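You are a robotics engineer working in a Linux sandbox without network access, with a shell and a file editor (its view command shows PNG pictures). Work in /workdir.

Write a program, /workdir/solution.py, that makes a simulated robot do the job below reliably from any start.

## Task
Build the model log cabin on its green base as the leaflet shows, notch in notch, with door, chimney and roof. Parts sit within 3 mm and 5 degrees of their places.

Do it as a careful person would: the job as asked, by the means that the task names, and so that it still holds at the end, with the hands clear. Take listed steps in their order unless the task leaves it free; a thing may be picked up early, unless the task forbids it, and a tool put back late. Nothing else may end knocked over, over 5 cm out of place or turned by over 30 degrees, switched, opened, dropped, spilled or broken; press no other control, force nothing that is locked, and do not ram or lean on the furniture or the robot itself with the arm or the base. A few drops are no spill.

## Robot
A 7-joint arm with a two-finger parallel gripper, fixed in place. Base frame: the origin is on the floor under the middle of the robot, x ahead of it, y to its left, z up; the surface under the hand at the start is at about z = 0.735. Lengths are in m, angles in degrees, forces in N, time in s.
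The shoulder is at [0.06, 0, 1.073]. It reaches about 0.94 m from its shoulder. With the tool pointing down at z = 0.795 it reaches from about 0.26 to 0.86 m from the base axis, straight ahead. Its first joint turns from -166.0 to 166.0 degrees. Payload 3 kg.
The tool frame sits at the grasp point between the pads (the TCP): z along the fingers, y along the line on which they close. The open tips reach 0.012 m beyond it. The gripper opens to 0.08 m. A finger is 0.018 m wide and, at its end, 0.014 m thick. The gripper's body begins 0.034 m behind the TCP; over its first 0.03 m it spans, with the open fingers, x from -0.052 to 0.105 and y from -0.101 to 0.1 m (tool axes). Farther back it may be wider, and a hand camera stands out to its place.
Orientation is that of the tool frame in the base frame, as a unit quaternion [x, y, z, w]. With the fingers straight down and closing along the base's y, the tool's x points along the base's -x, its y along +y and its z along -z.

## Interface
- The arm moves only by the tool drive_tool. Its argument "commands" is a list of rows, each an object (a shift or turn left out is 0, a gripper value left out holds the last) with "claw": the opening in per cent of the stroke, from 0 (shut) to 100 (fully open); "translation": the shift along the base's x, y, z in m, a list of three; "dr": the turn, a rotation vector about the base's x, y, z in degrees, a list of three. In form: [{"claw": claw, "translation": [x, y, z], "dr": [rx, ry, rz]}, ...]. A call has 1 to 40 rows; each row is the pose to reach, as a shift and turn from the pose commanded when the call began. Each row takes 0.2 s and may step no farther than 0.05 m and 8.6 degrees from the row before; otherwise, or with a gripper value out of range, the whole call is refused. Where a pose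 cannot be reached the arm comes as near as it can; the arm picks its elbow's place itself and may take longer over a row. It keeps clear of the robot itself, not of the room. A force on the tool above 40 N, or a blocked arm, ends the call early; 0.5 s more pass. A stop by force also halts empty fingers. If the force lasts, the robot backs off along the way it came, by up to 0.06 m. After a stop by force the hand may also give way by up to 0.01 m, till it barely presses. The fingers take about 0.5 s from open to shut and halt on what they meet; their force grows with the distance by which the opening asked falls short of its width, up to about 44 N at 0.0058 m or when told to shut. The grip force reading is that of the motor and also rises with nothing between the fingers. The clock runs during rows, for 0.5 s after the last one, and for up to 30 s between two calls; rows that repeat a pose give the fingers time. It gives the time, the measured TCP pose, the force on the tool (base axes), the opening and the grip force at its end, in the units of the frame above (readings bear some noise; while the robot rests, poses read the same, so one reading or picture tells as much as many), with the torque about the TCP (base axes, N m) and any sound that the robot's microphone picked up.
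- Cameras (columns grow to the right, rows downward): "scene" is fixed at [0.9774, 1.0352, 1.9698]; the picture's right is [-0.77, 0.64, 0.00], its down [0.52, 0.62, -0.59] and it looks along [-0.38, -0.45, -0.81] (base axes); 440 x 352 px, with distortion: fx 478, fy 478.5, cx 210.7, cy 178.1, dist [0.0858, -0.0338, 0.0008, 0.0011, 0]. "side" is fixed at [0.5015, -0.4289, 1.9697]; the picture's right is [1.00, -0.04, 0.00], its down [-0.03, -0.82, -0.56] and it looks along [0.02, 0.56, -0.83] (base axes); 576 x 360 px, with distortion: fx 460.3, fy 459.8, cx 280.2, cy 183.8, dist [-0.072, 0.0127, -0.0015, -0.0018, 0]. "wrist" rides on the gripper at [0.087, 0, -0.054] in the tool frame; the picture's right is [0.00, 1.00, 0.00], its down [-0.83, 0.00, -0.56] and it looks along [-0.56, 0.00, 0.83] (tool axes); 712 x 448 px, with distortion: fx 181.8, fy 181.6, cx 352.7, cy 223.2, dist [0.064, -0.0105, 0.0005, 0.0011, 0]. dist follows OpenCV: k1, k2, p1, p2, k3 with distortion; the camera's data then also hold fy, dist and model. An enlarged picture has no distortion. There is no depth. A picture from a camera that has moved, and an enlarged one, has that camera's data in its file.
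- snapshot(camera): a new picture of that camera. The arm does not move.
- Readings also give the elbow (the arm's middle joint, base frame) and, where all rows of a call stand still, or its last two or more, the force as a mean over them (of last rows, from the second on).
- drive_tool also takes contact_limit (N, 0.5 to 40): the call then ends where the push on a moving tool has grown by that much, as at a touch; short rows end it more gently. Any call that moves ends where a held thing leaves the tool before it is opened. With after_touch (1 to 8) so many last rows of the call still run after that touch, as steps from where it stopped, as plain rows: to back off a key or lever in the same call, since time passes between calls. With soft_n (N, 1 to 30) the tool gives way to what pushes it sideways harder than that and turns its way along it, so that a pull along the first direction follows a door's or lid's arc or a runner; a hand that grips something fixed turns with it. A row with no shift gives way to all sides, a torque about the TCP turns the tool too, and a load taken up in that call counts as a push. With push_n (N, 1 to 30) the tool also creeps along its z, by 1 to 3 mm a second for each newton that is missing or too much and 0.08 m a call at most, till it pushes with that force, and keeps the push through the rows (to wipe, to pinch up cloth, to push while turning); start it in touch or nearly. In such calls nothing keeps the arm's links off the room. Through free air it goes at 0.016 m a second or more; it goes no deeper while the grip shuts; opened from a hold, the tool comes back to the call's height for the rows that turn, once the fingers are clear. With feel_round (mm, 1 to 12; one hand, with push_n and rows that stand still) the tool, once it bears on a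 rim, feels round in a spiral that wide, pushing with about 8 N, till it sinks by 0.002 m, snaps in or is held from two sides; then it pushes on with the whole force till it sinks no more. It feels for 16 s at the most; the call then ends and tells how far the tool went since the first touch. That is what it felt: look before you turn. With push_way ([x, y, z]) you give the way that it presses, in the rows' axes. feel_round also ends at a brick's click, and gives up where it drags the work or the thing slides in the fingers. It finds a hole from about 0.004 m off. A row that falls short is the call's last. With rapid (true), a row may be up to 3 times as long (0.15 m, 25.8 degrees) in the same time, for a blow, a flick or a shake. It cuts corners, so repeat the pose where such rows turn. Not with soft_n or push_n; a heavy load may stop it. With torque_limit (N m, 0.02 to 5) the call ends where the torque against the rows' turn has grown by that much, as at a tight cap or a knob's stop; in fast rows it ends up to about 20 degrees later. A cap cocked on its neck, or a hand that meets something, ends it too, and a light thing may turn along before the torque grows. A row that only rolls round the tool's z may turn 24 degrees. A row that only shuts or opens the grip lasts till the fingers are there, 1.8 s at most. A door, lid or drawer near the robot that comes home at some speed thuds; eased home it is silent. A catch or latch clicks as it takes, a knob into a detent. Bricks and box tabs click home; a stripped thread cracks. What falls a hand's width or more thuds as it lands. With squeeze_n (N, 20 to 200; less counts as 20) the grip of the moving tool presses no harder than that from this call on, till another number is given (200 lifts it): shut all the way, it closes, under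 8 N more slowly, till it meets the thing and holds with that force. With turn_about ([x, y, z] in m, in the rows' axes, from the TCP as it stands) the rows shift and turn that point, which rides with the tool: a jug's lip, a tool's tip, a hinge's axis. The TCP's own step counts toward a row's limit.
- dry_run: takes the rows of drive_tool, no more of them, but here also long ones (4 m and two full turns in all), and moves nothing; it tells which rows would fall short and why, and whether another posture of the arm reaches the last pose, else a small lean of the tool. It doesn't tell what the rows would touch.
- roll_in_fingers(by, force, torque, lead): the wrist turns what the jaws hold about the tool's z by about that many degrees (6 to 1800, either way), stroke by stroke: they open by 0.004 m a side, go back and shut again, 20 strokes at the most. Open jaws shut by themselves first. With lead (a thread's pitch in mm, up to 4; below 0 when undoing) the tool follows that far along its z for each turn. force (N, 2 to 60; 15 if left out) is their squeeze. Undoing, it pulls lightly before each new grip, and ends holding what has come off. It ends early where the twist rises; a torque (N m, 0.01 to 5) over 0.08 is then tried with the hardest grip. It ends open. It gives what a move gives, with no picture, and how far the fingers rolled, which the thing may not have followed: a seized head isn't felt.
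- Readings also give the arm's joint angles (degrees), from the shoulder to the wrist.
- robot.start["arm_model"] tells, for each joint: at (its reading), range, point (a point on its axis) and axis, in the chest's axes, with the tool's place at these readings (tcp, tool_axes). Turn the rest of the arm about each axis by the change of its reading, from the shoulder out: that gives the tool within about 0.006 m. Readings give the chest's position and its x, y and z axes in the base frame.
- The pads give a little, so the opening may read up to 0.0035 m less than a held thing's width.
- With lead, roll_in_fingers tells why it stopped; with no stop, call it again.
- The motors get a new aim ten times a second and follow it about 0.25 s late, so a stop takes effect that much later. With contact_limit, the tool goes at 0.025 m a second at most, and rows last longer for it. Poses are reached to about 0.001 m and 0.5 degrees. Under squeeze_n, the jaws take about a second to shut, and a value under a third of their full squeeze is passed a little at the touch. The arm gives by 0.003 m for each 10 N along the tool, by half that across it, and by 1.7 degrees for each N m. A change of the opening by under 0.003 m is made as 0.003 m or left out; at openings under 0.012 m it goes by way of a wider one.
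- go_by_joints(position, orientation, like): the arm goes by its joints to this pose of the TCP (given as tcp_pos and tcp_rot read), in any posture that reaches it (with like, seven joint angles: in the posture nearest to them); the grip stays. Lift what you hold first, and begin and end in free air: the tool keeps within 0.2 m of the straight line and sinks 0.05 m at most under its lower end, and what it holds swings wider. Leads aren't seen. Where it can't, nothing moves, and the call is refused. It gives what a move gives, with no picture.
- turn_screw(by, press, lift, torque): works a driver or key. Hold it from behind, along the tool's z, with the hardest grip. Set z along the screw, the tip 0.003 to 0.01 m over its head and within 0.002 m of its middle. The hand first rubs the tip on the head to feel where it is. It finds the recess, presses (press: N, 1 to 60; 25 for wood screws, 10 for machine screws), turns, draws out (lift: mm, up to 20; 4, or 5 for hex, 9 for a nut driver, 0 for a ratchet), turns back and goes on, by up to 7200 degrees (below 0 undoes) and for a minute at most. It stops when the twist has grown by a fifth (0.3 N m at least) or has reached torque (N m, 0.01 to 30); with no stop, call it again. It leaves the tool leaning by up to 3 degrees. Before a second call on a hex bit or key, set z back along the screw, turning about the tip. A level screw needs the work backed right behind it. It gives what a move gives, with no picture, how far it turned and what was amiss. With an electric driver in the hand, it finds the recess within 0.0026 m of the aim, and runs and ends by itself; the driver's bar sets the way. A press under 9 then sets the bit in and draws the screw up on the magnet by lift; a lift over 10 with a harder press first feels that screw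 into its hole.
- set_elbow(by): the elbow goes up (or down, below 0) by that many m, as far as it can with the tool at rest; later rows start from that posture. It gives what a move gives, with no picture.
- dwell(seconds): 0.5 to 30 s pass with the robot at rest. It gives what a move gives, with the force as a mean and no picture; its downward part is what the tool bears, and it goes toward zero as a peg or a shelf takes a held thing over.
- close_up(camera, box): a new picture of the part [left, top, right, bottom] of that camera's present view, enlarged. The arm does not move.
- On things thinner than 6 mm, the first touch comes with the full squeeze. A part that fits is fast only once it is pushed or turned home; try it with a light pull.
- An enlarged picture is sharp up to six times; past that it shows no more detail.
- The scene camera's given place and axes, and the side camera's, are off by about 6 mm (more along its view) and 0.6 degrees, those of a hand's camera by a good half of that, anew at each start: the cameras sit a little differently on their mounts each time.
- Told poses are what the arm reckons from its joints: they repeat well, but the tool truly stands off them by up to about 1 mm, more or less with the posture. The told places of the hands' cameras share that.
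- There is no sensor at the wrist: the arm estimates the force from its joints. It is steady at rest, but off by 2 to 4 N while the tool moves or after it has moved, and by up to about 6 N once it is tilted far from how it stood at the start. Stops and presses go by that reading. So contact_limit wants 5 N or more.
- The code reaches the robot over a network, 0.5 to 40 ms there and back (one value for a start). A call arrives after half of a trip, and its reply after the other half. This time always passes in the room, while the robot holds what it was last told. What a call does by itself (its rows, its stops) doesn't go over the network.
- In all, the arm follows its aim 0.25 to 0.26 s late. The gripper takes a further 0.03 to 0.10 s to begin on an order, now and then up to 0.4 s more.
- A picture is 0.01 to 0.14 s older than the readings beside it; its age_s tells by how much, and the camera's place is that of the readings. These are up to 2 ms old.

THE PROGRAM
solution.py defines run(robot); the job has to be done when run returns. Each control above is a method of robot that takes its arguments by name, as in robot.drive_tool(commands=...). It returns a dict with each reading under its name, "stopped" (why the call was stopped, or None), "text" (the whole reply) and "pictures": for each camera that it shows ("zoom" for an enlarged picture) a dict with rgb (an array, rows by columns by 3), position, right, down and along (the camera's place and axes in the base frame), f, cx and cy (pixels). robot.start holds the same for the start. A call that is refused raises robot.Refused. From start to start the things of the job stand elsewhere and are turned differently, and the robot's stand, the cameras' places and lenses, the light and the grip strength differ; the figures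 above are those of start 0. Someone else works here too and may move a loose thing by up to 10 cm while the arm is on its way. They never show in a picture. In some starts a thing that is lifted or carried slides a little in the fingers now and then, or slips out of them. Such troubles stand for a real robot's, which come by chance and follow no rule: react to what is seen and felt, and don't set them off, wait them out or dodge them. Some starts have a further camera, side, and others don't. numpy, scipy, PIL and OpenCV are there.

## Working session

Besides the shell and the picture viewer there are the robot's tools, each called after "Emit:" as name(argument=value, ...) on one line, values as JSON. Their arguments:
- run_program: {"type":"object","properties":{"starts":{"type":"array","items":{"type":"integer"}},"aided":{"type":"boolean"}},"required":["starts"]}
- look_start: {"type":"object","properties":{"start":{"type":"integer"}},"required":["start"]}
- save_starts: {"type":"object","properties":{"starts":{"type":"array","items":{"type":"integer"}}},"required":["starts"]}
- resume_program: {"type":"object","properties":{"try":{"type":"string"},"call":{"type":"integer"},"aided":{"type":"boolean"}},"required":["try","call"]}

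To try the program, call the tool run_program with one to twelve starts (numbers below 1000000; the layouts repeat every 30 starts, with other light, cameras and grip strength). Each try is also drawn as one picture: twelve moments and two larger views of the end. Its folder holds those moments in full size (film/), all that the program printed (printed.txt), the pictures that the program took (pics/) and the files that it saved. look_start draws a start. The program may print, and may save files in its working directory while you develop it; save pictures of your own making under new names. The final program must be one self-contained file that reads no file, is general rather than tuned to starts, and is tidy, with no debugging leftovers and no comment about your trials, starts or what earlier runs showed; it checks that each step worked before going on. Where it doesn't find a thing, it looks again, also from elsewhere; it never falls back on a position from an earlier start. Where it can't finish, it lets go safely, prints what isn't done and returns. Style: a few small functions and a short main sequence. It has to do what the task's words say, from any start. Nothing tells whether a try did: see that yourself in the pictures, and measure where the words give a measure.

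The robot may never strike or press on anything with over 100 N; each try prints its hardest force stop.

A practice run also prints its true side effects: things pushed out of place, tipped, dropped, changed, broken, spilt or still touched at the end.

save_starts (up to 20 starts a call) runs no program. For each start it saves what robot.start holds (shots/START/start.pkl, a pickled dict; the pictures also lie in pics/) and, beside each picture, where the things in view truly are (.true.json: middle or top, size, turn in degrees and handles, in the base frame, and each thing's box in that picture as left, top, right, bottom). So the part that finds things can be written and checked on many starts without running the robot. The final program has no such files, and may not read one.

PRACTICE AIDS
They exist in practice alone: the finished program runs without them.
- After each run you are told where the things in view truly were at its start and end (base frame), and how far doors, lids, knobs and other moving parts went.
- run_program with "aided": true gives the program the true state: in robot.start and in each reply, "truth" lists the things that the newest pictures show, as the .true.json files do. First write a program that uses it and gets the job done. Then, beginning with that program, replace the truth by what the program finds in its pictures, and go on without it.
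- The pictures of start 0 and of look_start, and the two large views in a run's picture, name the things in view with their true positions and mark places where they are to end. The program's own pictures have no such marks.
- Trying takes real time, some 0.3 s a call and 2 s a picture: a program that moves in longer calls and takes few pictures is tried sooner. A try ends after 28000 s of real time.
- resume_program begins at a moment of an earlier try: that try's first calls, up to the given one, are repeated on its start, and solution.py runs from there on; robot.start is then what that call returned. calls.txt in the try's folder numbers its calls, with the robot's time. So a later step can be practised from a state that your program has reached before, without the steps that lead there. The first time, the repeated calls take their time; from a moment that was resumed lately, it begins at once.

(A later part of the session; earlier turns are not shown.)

Emit:
resume_program(try="073_start277", call=303, aided=true)

```text
start 277: the program ran to its end; ended at 487 s after 1 calls; force stops 0; side effects: cabin chimney is still touched; picture: runs/074_start277/film.png
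truly, at the start (base frame, m): model cabin base middle [0.367, 0.447, 0.759], turned -45.0 degrees; long toy log middle [-0.038, 0.775, 0.747], turned 53.0 degrees; long toy log middle [0.111, 0.533, 0.756], turned -45.0 degrees; short toy log middle [0.416, 0.159, 0.756], turned -45.0 degrees; short toy log middle [0.451, 0.194, 0.756], turned -45.0 degrees; long toy log middle [0.146, 0.568, 0.756], turned -45.0 degrees; long toy log middle [0.182, 0.604, 0.756], turned -45.0 degrees; short toy log middle [0.486, 0.229, 0.756], turned -45.0 degrees; short toy log middle [0.522, 0.265, 0.756], turned -45.0 degrees; long toy log middle [0.217, 0.639, 0.756], turned -45.0 degrees; long toy log middle [0.261, 0.772, 0.752], turned 3.0 degrees; toy gable middle [0.557, 0.3, 0.775], turned -45.0 degrees; toy roof panel middle [0.022, 0.659, 0.756], turned 45.0 degrees; toy gable middle [0.592, 0.336, 0.775], turned -45.0 degrees; toy roof panel middle [0.544, 0.066, 0.756], turned -117.0 degrees; toy ridge pole middle [0.253, 0.335, 0.752], turned -45.0 degrees
truly, at the end (base frame, m): model cabin base middle [0.367, 0.447, 0.759], turned -45.0 degrees; long toy log middle [0.325, 0.426, 0.774], turned -45.0 degrees; long toy log middle [0.324, 0.428, 0.799], turned -45.0 degrees; short toy log middle [0.313, 0.502, 0.811], turned -135.0 degrees; short toy log middle [0.314, 0.501, 0.786], turned -135.0 degrees; long toy log middle [0.388, 0.492, 0.799], turned -45.0 degrees; long toy log middle [0.387, 0.493, 0.823], turned -45.0 degrees; short toy log middle [0.398, 0.419, 0.811], turned -135.0 degrees; short toy log middle [0.399, 0.417, 0.786], turned -135.0 degrees; long toy log middle [0.323, 0.429, 0.823], turned -45.0 degrees; long toy log middle [0.388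, 0.49, 0.774], turned -45.0 degrees; toy gable middle [0.557, 0.3, 0.776], turned -45.0 degrees; toy roof panel middle [0.022, 0.659, 0.756], turned 45.0 degrees; toy gable middle [0.592, 0.336, 0.776], turned -45.0 degrees; toy roof panel middle [0.544, 0.066, 0.756], turned -117.0 degrees; toy ridge pole middle [0.57, 0.219, 0.752], turned -45.0 degrees
{'t': 486.9, 'tcp_pos': [0.4392, 0.3747, 0.864], 'contact_force': [8.3, -13.7, 21.6], 'finger_gap': 0.036, 'stopped': None}
t: 486.9
tcp_pos: [0.4392, 0.3747, 0.864]
tcp_rot: [0.919, -0.355, 0.136, 0.108]
contact_force: [8.3, -13.7, 21.6]
moment: [0.22, 0.09, 0.19]
finger_gap: 0.036
grasp_force: 37.7
joint angles: [48.4, 19.7, 0.5, 124.9, -27.5, 45.4, -67.7]
elbow: [0.1819, 0.138, 1.3431]
joints allow a turn about the tool's z of: [240.0, -150.0]
chest position: [-0.0001, -0.0006, 1.073]
chest axes: [[1.0, 0.0, 0.0001], [0.0, 1.0, 0.0006], [-0.0001, -0.0006, 1.0]]
[{'name': 'model cabin base', 'centre': [0.367, 0.447, 0.759], 'size': [0.237, 0.184, 0.03], 'yaw': -45.0, 'tilt': 0, 'foot_top_z': [0.744, 0.774]}]
```

```bash
cd /workdir; cp tmp/final_073.py solution.py; cmp solution.py runs/073_start277/solution.py && echo restored
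```

```text
restored
```

```bash
cd /workdir; cat src/d_kin.py; cat src/f_plan.py
```

```text
# ---------------------------------------------------------------- Moving

class Trouble(Exception):
    """A step did not work as planned. The place, if there is one, is worth a look."""

    def __init__(self, text, place=None):
        super().__init__(text)
        self.place = place


class Kinematics:
    """The arm's joints as the robot describes them at the start."""

    def __init__(self, start):
        model = start["arm_model"]
        self.zero, self.limits = np.radians(model["at"]), np.radians(model["range"]) + [0.06, -0.06]
        self.limits[3] = 0.6, self.limits[3, 1] + 0.04
        self.points = np.array(model["point"]) + start["chest position"]
        self.axes = unit(np.array(model["axis"]))
        self.tool = pose(np.array(model["tcp"]) + start["chest position"])
        self.tool[:3, :3] = Rotation.from_matrix(np.transpose(model["tool_axes"])).as_matrix()
        self.shoulder = self.points[0]
        self.span = norm(np.diff(self.points[[1, 3, 4]], axis=0), axis=1).sum() + 0.088

    def forward(self, joints):
        """The tool's pose, and a point on and the direction of each joint's axis."""
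        T, points, axes = np.eye(4), [], []
        for point, axis, angle in zip(self.points, self.axes, joints - self.zero):
            points.append(apply(T, point))
            axes.append(T[:3, :3] @ axis)
            T[:3, :3] = T[:3, :3] @ cv2.Rodrigues(axis * angle)[0]
            T[:3, 3] += points[-1] - apply(T, point)
        return T @ self.tool, np.array(points), np.array(axes)

    def bearings(self, T):
        """About where the first and the last joint stand for tool poses."""
        heading = np.arctan2(T[..., 1, 3] - self.shoulder[1], T[..., 0, 3] - self.shoulder[0])
        lowest = self.limits[6].mean() - np.pi
        return heading, (heading - np.arctan2(-T[..., 0, 1], T[..., 1, 1]) - lowest) % (2 * np.pi) + lowest

    def solve(self, goal, joints=None):
        """Joint angles with the elbow up (or near those given) that put the tool at a pose, or None."""
        if joints is None:
            heading, twist = self.bearings(goal)
            joints = np.array([heading, 0.4, 0, 1.9, 0, 0.8, twist])
        for count in range(30):
            T, points, axes = self.forward(joints)
            miss = np.r_[goal[:3, 3] - T[:3, 3], 0.3 * cv2.Rodrigues(goal[:3, :3] @ T[:3, :3].T)[0][:, 0]]
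            if norm(miss) < 0.3 * MM and count > 3:
                return joints
            J = np.hstack([np.cross(axes, T[:3, 3] - points), 0.3 * axes]).T
            back = J.T @ inv(J @ J.T + 1e-5 * np.eye(6))
            ease = -joints * [0, 0, 0.5, 0, 0.1, 0, 0] * (count < 12)
            step = back @ (miss - J @ ease) + ease
            joints = np.clip(joints + step / max(1, abs(step).max() / 0.4), *self.limits.T)
        return None


class Arm(Kinematics):
    """The robot's controls, with the last readings."""

    def __init__(self, robot):
        super().__init__(robot.start)
        self.robot, self.mount, self.tint = robot, np.eye(4), 1
        self.read(robot.start)
        self.load, self.width, self.empty, self.wide = None, 0, 0, self.gap
        self.lens = robot.start["pictures"]["wrist"]
        self.eye = inv(self.T) @ camera_pose(self.lens)

    def read(self, reply):
        self.T = pose(reply["tcp_pos"])
        self.T[:3, :3] = Rotation.from_quat(reply["tcp_rot"]).as_matrix()
        self.joints, self.gap = np.radians(reply["joint angles"]), reply["finger_gap"] / MM
        return reply["stopped"]

    def call(self, control, **arguments):
        """Runs a control. Gives the reason if it was stopped."""
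        try:
            stopped = self.read(control(**arguments))
        except self.robot.Refused as refusal:
            raise Trouble(f"the robot refused a move: {refusal}") from None
        if self.load and (self.gap < self.empty or "left the tool" in (stopped or "")):
            shape, self.load = self.load[0], None
            raise Trouble(f"the {NAMES[shape]} slipped out of the fingers")
        return stopped

    def drive(self, poses, **options):
        """Goes through poses, one in each row, and rests at the last. Gives the reason if it was stopped."""
        rows = [{"translation": (T - self.T)[:3, 3].tolist(), "dr": turn(self.T, T).tolist()} for T in [*poses, poses[-1]]]
        return self.call(self.robot.drive_tool, commands=rows, **options)

    def reach(self, goal, stride=0.03, **options):
        """Goes straight toward a pose. Gives the reason if it was stopped."""
        return self.drive(straight(self.T, goal, stride), **options)

    def move(self, goal, **options):
        """Goes straight to a pose."""
        for _ in range(2):
            if stopped := self.reach(goal, **options):
                raise Trouble(stopped)
            if near(self.T, goal, 3, 2):
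                return
        raise Trouble("the arm fell short")

    def glide(self, joints):
        """Goes slowly along the way that the joints would take, so that a part that drops does not roll far.
        Gives whether it arrived. It does not set out where the elbow has to change its place."""
        def way(count):
            return [self.forward(q)[0] for q in np.linspace(self.joints, joints, count + 1)]

        rows = sum(max(norm((b - a)[:3, 3]) / 0.011, norm(turn(a, b)) / 4) for a, b in itertools.pairwise(way(20)))
        if rows > 60 or abs(self.joints - joints)[2] > 0.5:
            return False
        if stopped := self.drive(way(min(int(rows) + 1, 39))[1:]):
            raise Trouble(stopped)
        return near(self.T, self.forward(joints)[0], 5, 3)

    def swing(self, joints):
        """Goes by the joints."""
        goal = self.forward(joints)[0]
        stopped = self.call(self.robot.go_by_joints, position=goal[:3, 3].tolist(), like=np.degrees(joints).tolist(),
                            orientation=Rotation.from_matrix(goal[:3, :3]).as_quat().tolist())
        if stopped:
            raise Trouble(stopped)

    def claw(self, gap):
        """Drives the fingers to a gap in mm."""
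        if abs(gap - self.gap) > 1:
            self.call(self.robot.drive_tool, commands=[{"claw": min(gap / 0.8, 100)}])

    def open(self, gap):
        """Opens the fingers to a gap in mm, and so lets go of what they hold."""
        self.load, self.wide = None, gap
        self.claw(gap)

    def grip(self, shape, held, width):
        """Shuts the fingers on a part of that width; on a log only just, so that they don't shoot it off if it slips.
        A part that jams askew is squeezed a second time. Gives whether it lies squarely between the pads."""
        shut, self.empty = (width - 2.5, width - 1.8) if shape in LOGS else (0, width - 4)
        self.claw(shut)
        if self.gap > width + 3:
            self.claw(min(self.gap + 4, self.wide))
            self.claw(shut)
        if self.gap < self.empty:
            raise Trouble(f"the fingers missed the {NAMES[shape]}")
        if self.gap < width + 3:
            self.load, self.width = (shape, held), width
        return bool(self.load)

    def look(self, points):
        """An enlarged view of the points, from the hand."""
        lens = self.lens
        local = apply(inv(self.T @ self.eye @ self.mount), points)
        flat = np.clip(local[:, :2] / np.maximum(local[:, 2:], 0.01), -1.8, 1.8)
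        pixels = flat * lens["f"] * (1 + lens["dist"][0] * np.sum(flat ** 2, axis=1, keepdims=True))
        pixels, size = pixels + (lens["cx"], lens["cy"]), np.array(lens["rgb"].shape[1::-1])
        box = np.r_[np.clip(pixels.min(0) - 12, 0, size - 40), np.clip(pixels.max(0) + 12, 39, size - 1)]
        picture = self.robot.close_up(camera="wrist", box=box.astype(int).tolist())["pictures"]["zoom"]
        return View(picture, self.mount, [(fingers(round(self.gap)), self.T), (PALM, self.T @ shift(z=-2))], self.tint)


# ---------------------------------------------------------------- Planning

# By how many mm the fingers may open wider than a part, the best first.
TAKING, LEAVING = np.array([16, 10, 7]), np.array([20, 10, 5])
EXTREMES = np.vstack([PALM.corners[:4], CAMERA.corners[:8]])


def clear(movers, things, floor, margin=1.5 * MM):
    """Whether the moving shapes keep a margin to the things and the table."""
    return (all(apply(T, shape.corners)[:, 2].min() > floor + margin for shape, T in movers)
            and not any(touches(*mover, *thing, margin) for mover in movers for thing in things))


def wobbly(part):
    """Whether a part is a gable that stands on its round foot."""
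    return part[0] is GABLE and part[1][2, 2] > 0.9


def hand_at(T, gap):
    return [(fingers(round(gap)), T), (PALM, T), (CAMERA, T)]


def arm_clear(arm, site, joints, things):
    """Whether the forearm and the wrist, taken as a row of balls, keep off the things and the table."""
    (tool, points, axes), radius = arm.forward(joints), 0.065 if site.stuck else 0.08
    balls = np.vstack([np.linspace(points[3], points[4], 6), points[4] + np.outer((1, -1), (0.12 - radius) * axes[5]),
                       (tool @ shift(z=-200))[:3, 3]])
    return balls[:, 2].min() > site.floor + 0.09 and all(
        shape.distance(apply(inv(T), balls)).min() > (0.08 if shape is EASEL else radius)
        for shape, T in things if shape is EASEL or T[2, 3] + 2 * shape.radius + radius > balls[:, 2].min())


@functools.cache
def grips(shape):
    """Every way to hold a part: the tool's poses in the part's frame, the widths held and how awkward each is."""
    ways = [(pose(y=pitch) @ shift(z=-depth), depth / 15) for pitch in range(0, 360, 15) for depth in (4, 8)]
    rows = [(at @ way, width, risk + cost) for at, width, risk in PINCHES[shape] for way, cost in ways]
    poses, widths, awkward = (np.array(column) for column in zip(*rows, *TIP_GRIPS.get(shape, ())))
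    return np.vstack([poses, poses @ pose(z=180)]), np.tile(widths, 2), np.tile(awkward, 2)


def strain(arm, site, T, limit):
    """How awkward tool poses are for the arm; infinite where they lean past the limit or are plainly impossible."""
    lean = np.degrees(np.arccos(np.clip(-T[..., 2, 2], -1, 1)))
    twist = abs(arm.bearings(T)[1] - arm.limits[6].mean())
    wrist = (T @ shift(z=-207))[..., :3, 3] - arm.shoulder
    cramp = np.maximum(0.335 - norm(wrist[..., :2], axis=-1), 0)
    lowest = T[..., 2, 3] + (T[..., 2, :3] @ EXTREMES.T).min(-1)
    possible = (lean < limit) & (norm(wrist, axis=-1) < arm.span) & (lowest > site.floor)
    return np.where(possible, lean / 40 + (twist / np.pi) ** 4 + 20 * cramp, np.inf)


def handy(joints, T, bend=17):
    """Whether the arm has a posture with the elbow up and the wrist so bent that small moves need no great turns."""
    if joints is None:
        return False
    elbow, forearm, wrist = abs(np.degrees(joints[[2, 4, 5]]))
    return elbow < 35 and (wrist > bend or forearm < 25 and T[2, 2] < -0.95)


def opening(arm, site, T, gaps, others, own=(), margin=1.5 * MM):
    """The first of the gaps with which the hand has room to come to a pose and to leave it, or None.
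    It keeps well off the mat's edge, since a nudge to the mat topples what stands on it."""
    def room(tool, gap, things=(*own, *others, (APRON, site.mat))):
        return clear(hand_at(tool, gap), things, site.floor, margin)

    def reached(joints):
        return handy(joints, T, 5 if site.stuck else 17) and arm_clear(arm, site, joints, others)

    gaps = np.minimum(gaps, 80)
    joints = arm.solve(T) if room(T, gaps[-1]) else None
    if (not reached(joints) or not all(reached(arm.solve(away, joints)) for away in (T @ shift(z=-HOVER), shift(z=LIFT) @ T))
            or not all(room(shift(z=rise) @ T, gaps[-1], others) for rise in (10, 25, LIFT))):
        return None
    return next((gap for gap in gaps if all(room(T @ shift(z=-back), gap) for back in range(0, HOVER + 1, 10))), None)


def release_gap(arm, site, goal):
    """The gap with which the part in the hand can be let go at a pose, or None."""
    tool, gaps = goal @ inv(arm.load[1]), arm.width + LEAVING
    return (opening(arm, site, tool, gaps[:2], site.things(), margin=2.5 * MM)
            or opening(arm, site, tool, gaps[1:], site.things(), margin=0))


Plan = collections.namedtuple("Plan", "cost part tool gap grip width margin")
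Goal = collections.namedtuple("Goal", "pose cost useful", defaults=[0, lambda: True])


def choose_grips(arm, site, part, choices, short=0, swivel=0, aside=0):
    """For each list of goals, the easiest way to take a part such that it can be set at one of them, or None.
    The fingers may stop short by some mm, come down askew by some degrees and swivel the part as they shut,
    or come down some mm aside, so that one of them slips into a narrow gap.
    At first they keep well off standing gables; the more setbacks there have been, the more is left to chance."""
    @functools.cache
    def taking(k):
        free = not swivel or clear([(shape, shift(z=3) @ takes[k] @ inv(poses[k]))], others, site.floor, 0)
        return free and opening(arm, site, takes[k], widths[k] + abs(swivel) + leeway, others, [part], margin)

    def choose(goals):
        tools = np.array([goal.pose for goal in goals])[:, None] @ poses
        costs = np.add.outer([goal.cost for goal in goals], effort) + strain(arm, site, tools, limit)
        for j, k in zip(*np.unravel_index(np.argsort(costs, axis=None)[:np.isfinite(costs).sum()], costs.shape)):
            if (taking(k) and opening(arm, site, tools[j, k], widths[k] + LEAVING, others, [(shape, goals[j].pose)])
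                    and goals[j].useful()):
                return Plan(costs[j, k], part, takes[k], taking(k), poses[k], widths[k], margin)
        return None

    (shape, T), others, limit = part, site.things(part), LEANS[part[0]] + 15 * site.stuck
    others += [(GABLE, other[1] @ shift(y=y, z=3)) for other in site.loose for y in (-3.5, 3.5)
               if wobbly(other) and other is not part and not site.setbacks]
    leeway, margin = (TAKING[-1:], 0) if aside else (TAKING, 1.5 * MM)
    poses, widths, awkward = grips(shape)
    poses = poses @ shift(z=-short)
    takes = T @ poses @ shift(y=aside)
    takes[:, :3, :3] = pose(z=swivel)[:3, :3] @ takes[:, :3, :3]
    chance = np.random.default_rng(site.setbacks).random(len(poses)) * (site.setbacks // 2) / 2
    effort = awkward + strain(arm, site, takes, limit) + chance
    poses, widths, takes, effort = (column[np.isfinite(effort)] for column in (poses, widths, takes, effort))
    return map(choose, choices)


def free_places(site, shape, rest):
    """Goals on the mat, well away from the cabin and the edges, where a part that rests in this way has most room.
    Logs had best lie crosswise, so that they cannot roll off the front. No pose is used twice within a step."""
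    mat, outline, places, chosen = site.mat, apply(resting(shape, rest), shape.point[::10]), [], []
    others = cKDTree(np.vstack([apply(T, other.point[::4])[:, :2] for other, T in site.things() if other is not MAT]))
    ways = [pose(z=yaw) for yaw in range(0, 180, 90 if shape in (*LOGS, CHIMNEY) else 30)]
    for way in ways:
        bounds = (MAT.high - abs(apply(way, outline)).max(0))[:2] / MM - 15
        bounds -= 35 * abs(way[:2, 1]) * (shape in LOGS) + np.array([0, 40]) * (shape is GABLE)
        for x, y in itertools.product(*(np.linspace(-r, r, int(r / 5) + 1) for r in bounds.clip(0))):
            T = mat @ shift(x, y, 9) @ way
            room = others.query(apply(T, outline)[:, :2])[0].min() / MM
            if abs((inv(site.base) @ T)[0, 3]) > 225 * MM and room > 15:
                places.append(Goal(T, 40 / room + abs(y) / 200 + abs(way[0, 0]) * (shape in LOGS)))
    for place in sorted(places, key=lambda place: place.cost):
        if len(chosen) < 3 * len(ways) and not any(near(place.pose, other.pose, 70, 20) for other in chosen):
            chosen.append(place)
    goals = [Goal(T @ pose(z=half_turn) @ resting(shape, rest), cost)
             for T, cost, _ in chosen for half_turn in (0, 180)[:1 + (rest is not UPRIGHT)]]
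    return [goal for goal in goals if not any(near(goal.pose, T, 20, 10) for T in site.parked)]


def seatings(site, shape, seat):
    """Lists of poses in which a part may be let go into its seat, the best first. Where the arm cannot lean
    enough, a panel is set on its upper edge and tips on to the slope, and a log is laid in still rolled."""
    T = site.base @ seat
    if shape is PANEL:
        return [twins(shape, T @ shift(y=36 + tilt / 8) @ pose(x=-tilt) @ shift(y=-35)) for tilt in range(0, 29, 7)]
    rolls = np.array([0, 15, 30, 45, 60] if shape in LOGS else [0])
    rises = shape.high[1] * (np.cos(np.radians(60 - rolls)) - 0.5)
    return [[twin for x in {roll, -roll} for twin in twins(shape, T @ pose((0, 0, rise), x=x))]
            for roll, rise in zip(rolls, rises)]


def destinations(arm, site, shape, seat):
    """Lists of goals to bring a part to, the best first: its seat, then free places on the mat in each way to rest.
    Of those, the ones from which it can be brought on to a better goal come first."""
    def leads_on(place, better):
        return functools.cache(lambda: any(choose_grips(arm, site, (shape, place), better)))

    def laid(places, roll):
        return [Goal(twin, *rest) for T, *rest in places for x in {roll, -roll} for twin in twins(shape, T @ pose(x=x))]

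    seats = [] if seat is None else [[Goal(T) for T in poses] for poses in seatings(site, shape, seat)]
    yield from seats
    better = seats[:4]
    for rest in SETTINGS[shape]:
        if places := free_places(site, shape, rest):
            choices = [[Goal(T, cost, leads_on(T, better)) for T, cost, _ in places], places] if seats else [places]
            yield from itertools.starmap(laid, itertools.product(choices, range(0, 91 if shape in LOGS else 1, 15)))
            better = [*better, laid(places, 0)]


def choose_part(arm, site, parts, seat):
    """The plan for that one of the like parts which is easiest to bring nearer to the seat, or None. They go from
    the mat's middle outward, each making way for the next. But logs that may tip off its edge go first, and
    so do those on which a standing gable may topple."""
    def cost(plan):
        (shape, T), y = plan.part, site.spot(plan.part)[1]
        tipping = abs(T[2, 0]) > 0.03 or abs(y - MAT.low[1]) < 6 * MM
        urgent = shape in LOGS and (tipping or any(map(wobbly, site.neighbours(plan.part, 0.035))))
        return plan.cost + 10 * min(abs(y), 0.15) + 1.5 * (y > 0) - 5 * urgent

    shape = parts[0][0]
    knacks = [(short, 0) for short in SHORTS[shape]] + [(0, swivel) for swivel in (15, -15, 30, -30)]
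    for knack in knacks + [(0, 0, aside) for aside in (2.9, -2.9) if site.stuck]:
        for plans in zip(*[choose_grips(arm, site, part, destinations(arm, site.without(part), shape, seat), *knack) for part in parts]):
            if any(plans):
                return min(filter(None, plans), key=cost)
    return None


def choose_goal(arm, site, seat):
    """The best pose to which the part in the hand can be brought."""
    shape, held = arm.load
    for goals in destinations(arm, site, shape, seat):
        tools = np.array([goal.pose for goal in goals]) @ inv(held)
        costs = strain(arm, site, tools, LEANS[shape] + 20) + [goal.cost for goal in goals]
        for k in np.argsort(costs)[:np.isfinite(costs).sum()]:
            if release_gap(arm, site, goals[k].pose) and goals[k].useful():
                return goals[k].pose
    raise Trouble(f"there is no place for the {NAMES[shape]}")


def hemmed_in(part, walls):
    """Whether these walls leave the hand little room straight over a part's middle."""
    poses, widths, awkward = grips(part[0])
    tools, widths = part[1] @ poses[awkward < 0.6], widths[awkward < 0.6]
    plain = np.flatnonzero(tools[:, 2, 2] < min(tools[:, 2, 2].min() + 0.001, -0.9))
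    return len(plain) > 0 and not any(clear(hand_at(tools[k], widths[k] + 10), walls, 0, 7 * MM) for k in plain)


def has_room(arm, site, T, margin):
    """Whether the hand and its load would keep clear of everything at a pose."""
    movers = hand_at(T, arm.gap) + ([(arm.load[0], T @ arm.load[1])] if arm.load else [])
    return clear(movers, site.things(), site.floor, margin)


def crossing(arm, site, a, b, margin):
    """Whether the arm and its load keep clear of everything while the joints go from a to b."""
    span = norm((arm.forward(a)[0] - arm.forward(b)[0])[:3, 3]) + 0.12 * abs(a - b).max()
    return all(has_room(arm, site, arm.forward(joints)[0], margin) and arm_clear(arm, site, joints, site.things())
               for joints in np.linspace(a, b, int(span / 0.015) + 2))


def find_route(arm, site, goal):
    """A free way for the hand and its load: straight up, across by the joints and straight down.
    Gives the pose at the top, the joint angles at the stages of the crossing and the margin that it keeps."""
    def climb(T, joints, height):
        while T[2, 3] < height - MM:
            higher = pose((0, 0, min(0.01, height - T[2, 3]))) @ T
            if (solved := arm.solve(higher, joints)) is None:
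                break
            T, joints = higher, solved
        return T, joints

    def inland(T, height, by):
        outward = (T[:3, 3] - arm.shoulder) * [1, 1, 0]
        return pose(unit(outward) * max(-by, 0.32 - norm(outward)) + (0, 0, max(0, height - T[2, 3]))) @ T

    def stages(a, b):
        span = max(norm((arm.forward(a)[0] - arm.forward(b)[0])[:3, 3]), 0.25 * abs(a - b)[:6].max())
        return np.linspace(a, b, int(span / 0.25) + 2)[1:]

    last = arm.solve(goal)
    detours = sorted(itertools.product((0, 0.02, 0.04, 0.07, 0.11, 0.16, 0.24, 0.33), (0, 0.06, 0.15)), key=sum)
    for margin, (rise, back) in itertools.product((10 * MM, 3 * MM), detours):
        height = min(max(arm.T[2, 3], goal[2, 3]), site.floor + 0.2) + rise
        up, first = climb(arm.T, arm.joints, height)
        between = [arm.solve(inland(T, height, back)) for T in (arm.T, goal) if back]
        if last is not None and all(joints is not None for joints in between):
            legs = list(itertools.pairwise([first, *between, climb(goal, last, height)[1]]))
            if all(crossing(arm, site, *leg, margin) for leg in legs):
                return up, np.vstack([stages(*leg) for leg in legs]), margin
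    raise Trouble("there is no free way")


def follow(arm, site, up, stages, margin):
    """Follows a route. The arm picks its own posture, so each stage is checked from where the joints truly are.
    Gives whether it got through."""
    if not near(arm.T, up, 3, 1):
        arm.move(up)
    for joints in stages:
        if not crossing(arm, site, arm.joints, joints, 0.6 * margin):
            return False
        if not (arm.load and arm.glide(joints)):
            arm.swing(joints)
    return True


def travel(arm, site, goal):
    """Takes the hand to a pose by a free way."""
    if not near(arm.T, goal, 20, 8) and not any(follow(arm, site, *find_route(arm, site, goal)) for _ in range(5)):
        raise Trouble("the arm does not keep to its way")
    if not near(arm.T, goal, 3, 1):
        arm.move(goal)


def overlook(arm, site, point, height, yaw):
    """Brings the hand about that high over a point, with the camera looking toward the yaw."""
    outward = unit((point - arm.shoulder) * [1, 1, 0])
    for aside, back, rise in itertools.product((0, 60, -60), (0, 0.06, -0.06, 0.12, 0.18, 0.25), (0, 0.08, 0.16)):
        T = pose(point - back * outward + (0, 0, height + rise), y=180, z=yaw + aside)
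        if arm.solve(T) is not None and has_room(arm, site, T, 20 * MM):
            return travel(arm, site, T)
    raise Trouble("a place cannot be looked at")
```

```bash
cd /workdir; cat lib.py mksnap.py mkres.py exp_go.py mk.sh mkfinal.sh; sed -n 1,157p src/z_debug.py | head -90
```

```text
import sys,time,glob,os,pickle,warnings; warnings.simplefilter('ignore')
for f in sorted(glob.glob('/workdir/src/*.py')): exec(compile(open(f).read(),f,'exec'))
from dv import load; from mont import mont; from truthlib import truth
np.set_printoptions(suppress=True,linewidth=200)
NAME={globals()[k]:k for k in 'BASE MAT APRON LEAFLET EASEL LONG SHORT RIDGE GABLE PANEL DOOR CHIMNEY PALM CAMERA'.split()}
KIND={'long toy log':LONG,'short toy log':SHORT,'toy gable':GABLE,'toy roof panel':PANEL,'toy ridge pole':RIDGE,'toy chimney':CHIMNEY}
def show(T): return np.r_[T[:3,3]*1e3,Rotation.from_matrix(T[:3,:3]).as_euler('xyz',degrees=True)].round(1)
def start(s): return pickle.load(open(f'/workdir/shots/{s%30}/start.pkl','rb'))
def wrist_view(p,s,mount=np.eye(4),gap=80):
    st=start(s); T=pose(st['tcp_pos']); T[:3,:3]=Rotation.from_quat(st['tcp_rot']).as_matrix()
    tool=camera_pose(p)@inv(inv(T)@camera_pose(st['pictures']['wrist']))
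    v=View(p,mount,[(fingers(gap),tool),(PALM,tool@shift(z=-2))]); v.rgb=p['rgb']; v.tool=tool; return v
def draw(v,items,s=1,im=None,col=(255,255,0)):
    if im is None: im=cv2.resize(v.rgb[:,:,::-1],None,fx=s,fy=s,interpolation=cv2.INTER_CUBIC)
    for shape,T in items:
        i=v.visible(shape,T,[o for o in items if o[1] is not T])
        for p in v.project(apply(T,shape.point[i]))[0]: cv2.circle(im,tuple(np.round(((p+.5)*s-.5)*8).astype(int)),6,col,-1,cv2.LINE_AA,3)
    return im
def zooms(run): return [load(f) for f in sorted(glob.glob(f'/workdir/runs/{run}/pics/*zoom.png'),key=lambda p:(len(p),p))]
def truebase(s):
    b=[t for t in truth(s%30) if 'base' in t['name']][0]
    return pose((*b['centre'][:2],.762),z=b['yaw'])@pose((-.0135,0,0))

def getsite(s):
    f=sorted(glob.glob(f'/workdir/runs/*_start{s}/snaps.pkl')); f=[x for x in f if pickle.load(open(x,'rb'))[0]['built']==0]
    if not f: return pickle.load(open(f'/workdir/tmp/site_{s}.pkl','rb'))
    n=pickle.load(open(f[-1],'rb'))[0]; return n['base'],n['fixtures'],[(k,T) for _,k,T in n['loose']]

def truesite(s,sign=1):
    B=truebase(s); S=Site(B); S.fixtures=[(MAT,B@shift(12,-49,TABLE)),(EASEL,B@shift(0,150,TABLE))]
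    def drop(sh,T):
        p=apply(T,sh.point); return pose((0,0,np.max(S.ground(p)-p[:,2])))@T
    for t in truth(s%30):
        sh=KIND.get(t['name'])
        if sh is None or sh is CHIMNEY: continue
        roll=(t.get('tilt',0)+90)%180-90 if sh in LOGS else 0
        roll=roll if abs(roll)>8 else 0
        c=[drop(sh,pose((*t['centre'][:2],1),z=t['yaw'])@pose(y=b)@pose(x=a+roll*sign)) for b in np.arange(-8,8.1,.5) for a in (range(-14,15,2) if sh is PANEL else [0])] if t['centre'][2]<.755 or sh is PANEL else [drop(sh,pose((*t['centre'][:2],1),z=t['yaw'],x=roll*sign))]
        S.note(1,sh,min(c,key=lambda T:apply(T,sh.middle)[2]))
    S.note(1,DOOR,B@shift(-380,52,-18)); return S

def logged(run,n,gap=None):
    """view n of a run with logged camera pose, and its log entries"""
    L=pickle.load(open(f'/workdir/runs/{run}/log.pkl','rb')); p=load(sorted(glob.glob(f'/workdir/runs/{run}/pics/*zoom.png'),key=lambda p:(len(p),p))[n])
    sn=pickle.load(open(f'/workdir/runs/{run}/snaps.pkl','rb'))[0]
    v=View(p,sn['mount'],tint=sn.get('tint',1)); v.rgb=p['rgb']; v.tool=camera_pose(p)@inv(sn['eye'])
    if gap: v.screens=[(fingers(gap),v.tool),(PALM,v.tool@shift(z=-2))]
    return v,[(tag,globals()[k],T) for tag,k,T,m,VT in L if m==n],sn

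def snapsite(run,k=-1):
    sn=pickle.load(open(f'/workdir/runs/{run}/snaps.pkl','rb'))[k]
    S=Site(sn['base']); S.fixtures=[(globals()[n],T) for n,T in sn['fixtures']]; S.built=tuple(range(sn['built']))
    for sc,n,T in sn['loose']: S.note(sc,globals()[n],T)
    return S,sn
def zoomview(run,n,sn,gap=8):
    p=load(sorted(glob.glob(f'/workdir/runs/{run}/pics/*zoom.png'),key=lambda p:(len(p),p))[n])
    v=View(p,sn['mount'],tint=sn.get('tint',1)); v.rgb=p['rgb']; v.tool=camera_pose(p)@inv(sn['eye']); v.screens=[(fingers(gap),v.tool),(PALM,v.tool@shift(z=-2))]
    return v

def snaparm(sn):
    r=type('R',(),{})(); r.start=dict(start(0),**sn['start']); arm=Arm(r); arm.T,arm.joints=sn['T'],sn['joints']; return arm
def why(arm,S,part,limit=None,bend=17,swivel=0):
    """why the grips of a part fail"""
    shape,T0=part; poses,widths,awk=grips(shape); others=S.things(part); c=collections.Counter(); ex={}
    takes=T0@poses; takes[:,:3,:3]=pose(z=swivel)[:3,:3]@takes[:,:3,:3]; st=strain(arm,S,takes,limit or LEANS[shape])
    for k in np.flatnonzero(np.isfinite(st)):
        T=takes[k]; g=min(80,widths[k]+7+abs(swivel)); hit=[NAME[o[0]] for o in (*others,part,(APRON,S.mat)) if not clear(hand_at(T,g),[o],0)]
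        if not clear(hand_at(T,g),[],S.floor): r='floor'
        elif hit: r='hit '+hit[0]
        elif (q:=arm.solve(T)) is None: r='ik'
        elif not handy(q,T,bend): r='handy'
        elif not arm_clear(arm,S,q,others): r='arm'
        elif (b:=arm.solve(T@shift(z=-HOVER),q)) is None or not handy(b,T,bend): r='hover'
        elif (b:=arm.solve(shift(z=LIFT)@T,q)) is None or not handy(b,T,bend): r='lift'
        elif not opening(arm,S,T,[g],others,[part]): r='way'
        elif swivel and not clear([(shape,shift(z=3)@T@inv(poses[k]))],others,S.floor,0): r='sweep'
        else: r='ok'
        c[r]+=1; ex.setdefault(r,[]).append(k)
    return c,ex
# mksnap.py RUN BUILT: makes snaps.pkl for a run of the final build from its first pictures
from lib import *
run=sys.argv[1]; s=int(run.split('start')[1]); built=int(sys.argv[2])
fs=sorted(glob.glob(f'/workdir/runs/{run}/pics/*zoom.png'),key=lambda p:(len(p),p))
lens=load(f'/workdir/runs/{run}/pics/000_wrist.png')
st=start(s); T=pose(st['tcp_pos']); T[:3,:3]=Rotation.from_quat(st['tcp_rot']).as_matrix(); eye=inv(T)@camera_pose(st['pictures']['wrist'])
views=[wrist_view(load(f),s) for f in fs[1:11]]
sc,B=match(BASE,[truebase(s)],views[0],(),[6],(0.05,0.05,0.02,1e-4,1e-4,0.5)); print(sc)
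S=Site(B); find_fixtures(S,views[1:7]); tint=white_balance(S,views[1:7])
for v in views: v.develop(tint)
mount,S.base=calibrate(S.base,views[1:]); find_fixtures(S,views[1:7]); print(show(S.base),show(truebase(s)),show(mount))
snap=dict(calls=0,what='make room',base=S.base,mount=mount,tint=tint,eye=eye,built=built,lens={k:v for k,v in lens.items() if k!='rgb'},size=lens['rgb'].shape,
  start={k:st[k] for k in ('arm_model','chest position')},T=T,joints=np.radians(st['joint angles']),gap=80,fixtures=[(NAME[a],b) for a,b in S.fixtures],loose=[])
pickle.dump([snap],open(f'/workdir/runs/{run}/snaps.pkl','wb'))
# mkres.py RUN CALLS [exp.py]: solution.py that resumes at the snapshot taken at that call; no CALLS lists them
import sys,pickle,glob,base64
run=sys.argv[1]; snaps=pickle.load(open(f'runs/{run}/snaps.pkl','rb'))
if len(sys.argv)==2: print([(s['calls'],s['built']) for s in snaps if s['what']=='make room']); sys.exit()
snap=[s for s in snaps if s['calls']<=int(sys.argv[2])][-1]
src=''.join(open(f).read() for f in sorted(glob.glob('src/*.py')))
src+=f'\n\nimport base64\n_SNAP=_pickle.loads(base64.b64decode({base64.b64encode(pickle.dumps(snap))!r}))\n'
src+=open(sys.argv[3]).read() if len(sys.argv)>3 else '''
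def run(robot):
    arm, site = _restore(_Robot(robot), _SNAP)
    try:
        build(arm, site)
    except Trouble as e:
        print('Not done', e)
    withdraw(arm, site)
'''
open('solution.py','w').write(src); print(snap['calls'],snap['built'])

def run(robot):
    arm, site = _restore(_Robot(robot), _SNAP)
    del STEPS[14:]
    try:
        arm.open(80)
        overlook(arm, site, (site.base @ shift(252, 20))[:3, 3], 0.17, yaw_of(site.base) + 70)
        site.note(1, GABLE, site.base @ shift(252, 5.6, -6.2) @ pose(x=95)); site.note(1, GABLE, site.base @ shift(252, 54.2, -6.2) @ pose(x=67.4))
        site.fixtures += [(PANEL, site.base @ shift(455, -128, -22.3) @ pose(y=4.6, z=30)), (PANEL, pose((.104, .655, .745), z=139)), (RIDGE, pose((.24, .629, .752), z=45))]
        level(arm, site)
        site.setbacks = 3
        build(arm, site)
    except Trouble as e:
        print('Not done', e)
    withdraw(arm, site)
cat /workdir/src/*.py > /workdir/solution.py
cat /workdir/src/[a-g]_*.py > /workdir/solution.py


import pickle as _pickle
_S = {"n": 0, "log": [], "calls": 0, "snaps": []}
_np = np.set_printoptions(suppress=True, linewidth=200)
_KEY = {globals()[k]: k for k in "BASE MAT LEAFLET EASEL LONG SHORT RIDGE GABLE PANEL DOOR CHIMNEY".split()}


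def _show(T):
    import warnings
    warnings.simplefilter("ignore")
    return np.r_[T[:3, 3] * 1e3, Rotation.from_matrix(T[:3, :3]).as_euler("xyz", degrees=True)].round(1)


def _say(*words):
    with open("log.txt", "a") as f:
        print(f"c{_S['calls']}", *words, file=f)


def log(tag, shape, score, T, view=None, extra=None, site=None):
    if site:
        _S["B"] = site.base
        for sc, part in site.sightings:
            if site.holds(part):
                _say("   ", NAMES[part[0]], round(sc, 2), _show(inv(site.base) @ part[1]))
    B = np.eye(4) if site or "B" not in _S else _S["B"]
    _say(tag, NAMES.get(shape, ""), round(score, 2) if isinstance(score, float) else str(score)[:40], _show(inv(B) @ T),
         "" if extra is None else _show(extra), "" if view is None else f"pic{view.number}")
    if view is not None:
        _S["log"].append((tag, _KEY[shape], T, view.number, view.T))
        _pickle.dump(_S["log"], open("log.pkl", "wb"))


_init, _print, _work, _run = View.__init__, print, work, run


def print(*a, **k):
    if "file" not in k:
        _say(*a)
    _print(*a, **k)


def _counted(self, *a, **k):
    _init(self, *a, **k)
    self.number = _S["n"]
    _S["n"] += 1


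View.__init__ = _counted


def work(arm, site, shape, seat, attempt):
    attempt or _S["snaps"].append(dict(calls=_S["calls"], what='make room', base=site.base, mount=arm.mount, tint=arm.tint, eye=arm.eye, built=len(site.built),
                            lens={k: v for k, v in arm.lens.items() if k != "rgb"}, size=arm.lens["rgb"].shape,
                            start={k: arm.robot.start[k] for k in ("arm_model", "chest position") if k in arm.robot.start},
                            T=arm.T, joints=arm.joints, gap=arm.gap,
                            fixtures=[(_KEY[s], T) for s, T in site.fixtures],
                            loose=[(sc, _KEY[p[0]], p[1]) for sc, p in site.sightings if site.holds(p)]))
    _pickle.dump(_S["snaps"], open("snaps.pkl", "wb"))
    _work(arm, site, shape, seat, attempt)


def _spy(name, after):
    import sys
    plain = globals()[name]

    def spy(*a, **k):
        result = plain(*a, **k)
        frame = sys._getframe(1)
        after(frame.f_code.co_name, frame.f_locals, result, *a)
        return result
    globals()[name] = spy


def _measured(who, v, result, shape, guesses, view, others):
    score, T = result
    tag = {"sight": "sight", "measure_load": "load", "set_down": "seated", "check_seat": "seat"}.get(who)
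    if tag:
        log(tag, shape, float(score), T, view, inv(v["arm"].T) @ T @ inv(v["held"]) if tag == "load" else
            inv(v["site"].base @ v["goal"]) @ T if tag == "seated" else None)


def _matched(who, v, result, shape, guesses, view, *rest):
    score, T = result
    if who == "measure_cabin":
        log("base", BASE, float(score), T, view, inv(v["site"].base) @ T)
    elif who == "vanished":
        log("shows", shape, float(score), guesses[0], view)
    elif who == "level":
        log("tips", BASE, float(score), T, None, inv(v["arm"].T) @ T)
```

```bash
cd /workdir; export OMP_NUM_THREADS=1 OPENBLAS_NUM_THREADS=1; cat src/c_view.py | sed -n 95,255p; grep -n -i "chimney" src/b_kit.py src/e_site.py; time python mksnap.py 073_start277 10
```

```text
        offset = np.take_along_axis(offset, best, 1) * depth[:, None] / self.f / size
        return across / size, offset, np.take_along_axis(strength, best, 1)

    def support(self, shape, T, index):
        """How well the picture bears out each of these edge samples, from 0 to 1."""
        blur = max(0.35 * MM, self.grain(T))
        _, offset, strength = self.edges_near(apply(T, shape.point[index]), shape.tangent[index] @ T[:3, :3].T, 3 * blur)
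        return np.max(strength * np.exp(-0.5 * (offset / blur) ** 2), axis=1)


def levers(T, points, directions):
    """How far points go along their directions for a small step of the frame T."""
    directions = directions @ T[:3, :3]
    return np.hstack([directions, np.cross(apply(inv(T), points), directions)])


def best_step(rows, blur, slack, so_far):
    """The step that lays edge samples on the picture edges near them. rows: (levers, offsets, strengths)
    for each view. slack: how freely each of the step's values may go beyond the steps so far."""
    jacobian, offset, strength = (np.vstack(column) for column in zip(*rows))
    hold, step = np.diag((2 * blur / np.array(slack)) ** 2), np.zeros(len(slack))
    for _ in range(8):
        miss = offset - (jacobian @ step)[:, None]
        weight = strength * np.exp(-0.5 * (miss / blur) ** 2)
        weight /= weight.sum(1, keepdims=True) + 0.15
        step += np.linalg.solve((jacobian.T * weight.sum(1)) @ jacobian + hold,
                                jacobian.T @ (weight * miss).sum(1) - hold @ (so_far + step))
    return step


def blurs(doubt, grain):
    """Ever finer tolerances, from the doubt about a pose down to a pixel."""
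    return np.geomspace(doubt, grain, 2 + max(0, round(np.log2(doubt / grain))))


# How freely a fit may shift along and turn about the base's axes.
FREE = (0.02, 0.02, 0.02, 0.5, 0.5, 0.5)
LYING = (0.02, 0.02, 0.0005, 0.1, 0.1, 0.5)
STEADY = (0.02, 0.02, 0.002, 1e-4, 1e-4, 0.1)
LEVEL = (0.05, 0.05, 1e-6, 1e-6, 1e-6, 0.5)
PLUMB = (1e-6, 1e-6, 0.02, 1e-6, 1e-6, 1e-6)


def fit(shape, T, views, doubt=4 * MM, others=(), slack=FREE):
    """Moves a shape from about T till its edges lie on those in the pictures."""
    total, pivot = np.zeros(6), pose(apply(T, shape.middle))
    shown = [(view, index) for view in views if len(index := view.visible(shape, T, others))]
    for blur in blurs(doubt, max(0.25 * MM, np.mean([view.grain(T) for view in views]))) if shown else ():
        rows = []
        for view, index in shown:
            points = apply(T, shape.point[index])
            across, *edges = view.edges_near(points, shape.tangent[index] @ T[:3, :3].T, 2.5 * blur)
            rows.append((levers(pivot, points, across), *edges))
        step = best_step(rows, blur, slack, total)
        T, total = pivot @ nudge(step) @ inv(pivot) @ T, total + step
    return T


def fit_roll(log, T, view, rolls):
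    """Turns a log about its axis, by one of the rolls, till the creases in its notches lie on edges in the picture."""
    def merit(roll):
        index = view.visible(log, T @ pose(x=roll))
        index = index[abs(log.tangent[index, 0]) < 0.5]
        if len(index) < 10:
            return 0
        found, crease = view.support(log, T @ pose(x=roll), index), abs(log.tangent[index, 1]) > 0.999
        return found[crease].sum() / (crease.sum() + 10) + found.mean() - min(abs(roll), 20) / 400
    return T @ pose(x=max(rolls, key=merit))


def balance(tangents):
    """Weights that let the few edges across a thing count about as much as the many along it."""
    weights = np.sum((tangents @ tangents.T) ** 8, axis=1) ** -0.7
    return weights / weights.sum()


def likeness(shape, T, views, others=()):
    """How well the pictures bear out the edges and paints of a shape at T, from 0 to 1."""
    total, count = 0.0, 20
    for view in views:
        index = view.visible(shape, T, others)
        if len(index) > 10:
            edges = balance(shape.tangent[index]) @ view.support(shape, T, index)
            inset = np.clip(view.grain(T) / MM, 0.4, 1) * (shape.inner - shape.point)[index]
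            colours = paint_fits(sample(view.lab, view.project(apply(T, shape.point[index] + inset))[0][None])[0])
            total += len(index) * edges * colours[shape.paint[index], np.arange(len(index))].mean()
            count += len(index)
    return total / count


def search(view, ground, half, wanted, known=()):
    """Slides the outlines of shapes over the picture, rectified to a patch of ground with these half sizes.
    wanted: (shape, its poses at the patch's origin, how many to find). The edges of known things don't count.
    Gives (score, shape, pose) for each find."""
    cell, unexplained = 2.5 * MM, view.unexplained(known)
    rim = int(max(norm(apply(T, shape.corners)[:, :2], axis=1).max() for shape, poses, _ in wanted for T in poses) / cell) + 2
    nx, ny = (int(h / cell) for h in half)
    xs, ys = (np.arange(-2 * (n + rim), 2 * (n + rim)) * cell / 2 - cell / 4 for n in (nx, ny))

    @functools.cache
    def level(height):
        points = apply(ground, np.dstack([*np.meshgrid(xs, ys), np.full((len(ys), len(xs)), height * MM)]))
        lab, counts = (sample(image, view.project(points)[0]) for image in (view.lab, unexplained))
        tensor = edge_tensor(lab) * (counts[..., None] > 0.5)
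        tensor = cv2.GaussianBlur(tensor / (norm(tensor, axis=2, keepdims=True) + 3 ** 2), (0, 0), 1.5)
        inside = view.holds(points)
        return [cv2.resize(m * inside, None, fx=0.5, fy=0.5, interpolation=cv2.INTER_AREA)
                for m in (tensor[..., 0], tensor[..., 1], *paint_fits(lab))]

    def window(point, channel):
        i, j = np.round(point[:2] / cell).astype(int) + rim
        return level(6 * round(point[2] / (6 * MM)))[channel][j:j + 2 * ny, i:i + 2 * nx]

    found = []
    for shape, poses, count in wanted:
        best, which = np.zeros((2, 2 * ny, 2 * nx), np.float32)
        for k, T in enumerate(poses):
            index, weights = plan_outline(shape, tuple(T[2, :3].round(3)))
            tangents = shape.tangent[index] @ T[:3, :3].T
            angles = 2 * np.arctan2(tangents[:, 1], tangents[:, 0])
            edges, colours = np.zeros((2, *best.shape), np.float32)
            for point, angle, weight in zip(apply(T, shape.point[index]), angles, weights):
                cv2.scaleAdd(window(point, 0), -weight * np.cos(angle), edges, edges)
                cv2.scaleAdd(window(point, 1), -weight * np.sin(angle), edges, edges)
            for point, paint in zip(apply(T, shape.inner[index[::3]]), shape.paint[index[::3]]):
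                colours += window(point, 2 + paint)
            score = edges * (colours / len(index[::3])) ** 2
            which[score > best] = k
            np.maximum(best, score, out=best)
        peaks = np.argwhere((best == cv2.dilate(best, np.ones((15, 15)))) & (best > 0.05))
        for j, i in sorted(peaks, key=lambda peak: -best[tuple(peak)])[:count]:
            found.append((best[j, i], shape, ground @ pose(((i - nx) * cell, (j - ny) * cell, 0)) @ poses[int(which[j, i])]))
    return found


@functools.cache
def plan_outline(shape, up):
    """Some sixty edge samples that show when a shape is seen from far above, and their weights."""
    index = shape.outline(10 * np.array(up) + 0.01)
    index = index[(abs(shape.tangent[index] @ up) < 0.7) & (shape.point[index] @ up < 0.135)]
    index = np.random.default_rng(0).permutation(index)[:90]
    flat = shape.tangent[index] - np.outer(shape.tangent[index] @ up, up)
    return index, balance(unit(flat))


def calibrate(base, views):
    """Finds how the hand camera truly sits on its mount, from views of the base with the hand turned
    different ways. Gives the correction and the base's pose. Both keep the error in the base's height."""
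    total, mount = np.zeros(12), np.eye(4)
    for blur in [6 * MM, *blurs(6 * MM, 0.4 * MM)]:
        rows = []
        for view in views:
            index = view.visible(BASE, base)
            points = apply(base, BASE.point[index])
            across, *edges = view.edges_near(points, BASE.tangent[index] @ base[:3, :3].T, 2.5 * blur)
            rows.append((np.hstack([levers(base, points, across), -levers(view.T, points, across)]), *edges))
        step = best_step(rows, blur, (0.05, 0.05, 1e-6, 1e-4, 1e-4, 0.5, 0.005, 0.005, 0.005, 0.02, 0.02, 0.02), total)
        base, mount, total = base @ nudge(step[:6]), mount @ nudge(step[6:]), total + step
        for view in views:
            view.T = view.T @ nudge(step[6:])
    return mount, base
src/b_kit.py:55:CHIMNEY = Shape(grey=[block((-15, 15), (-18, 18), (0, 121.6)), block((-17, 17), (-20, 20), (121.6, 129))],
src/b_kit.py:59:         DOOR: "door", CHIMNEY: "chimney"}
src/b_kit.py:71:    (CHIMNEY, shift(x=107.2)), (DOOR, shift(y=-67.1)),
src/b_kit.py:112:    CHIMNEY: [(shift(z=z) @ way, width, ((105 - z) / 52) ** 2)
src/b_kit.py:126:SHORTS = {shape: (0, 3) if shape in LOGS else (0,) for shape in NAMES} | {CHIMNEY: (0, 8)}
src/b_kit.py:130:    DOOR: [UPRIGHT, pose(x=90), pose(y=90)], CHIMNEY: [UPRIGHT, pose(x=90), pose(y=90)],
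src/e_site.py:35:    if shape in (DOOR, CHIMNEY) and abs(T[2, 2]) < 0.5:
0.6276319944020229
[357.2 457.2 762.1   0.   -0.  -44.9] [357.5 456.5 762.    0.    0.  -45. ] [-6.   0.7 -1.5  0.3 -0.2 -0.2]
real	0m11.290s
user	0m11.069s
sys	0m0.192s
```

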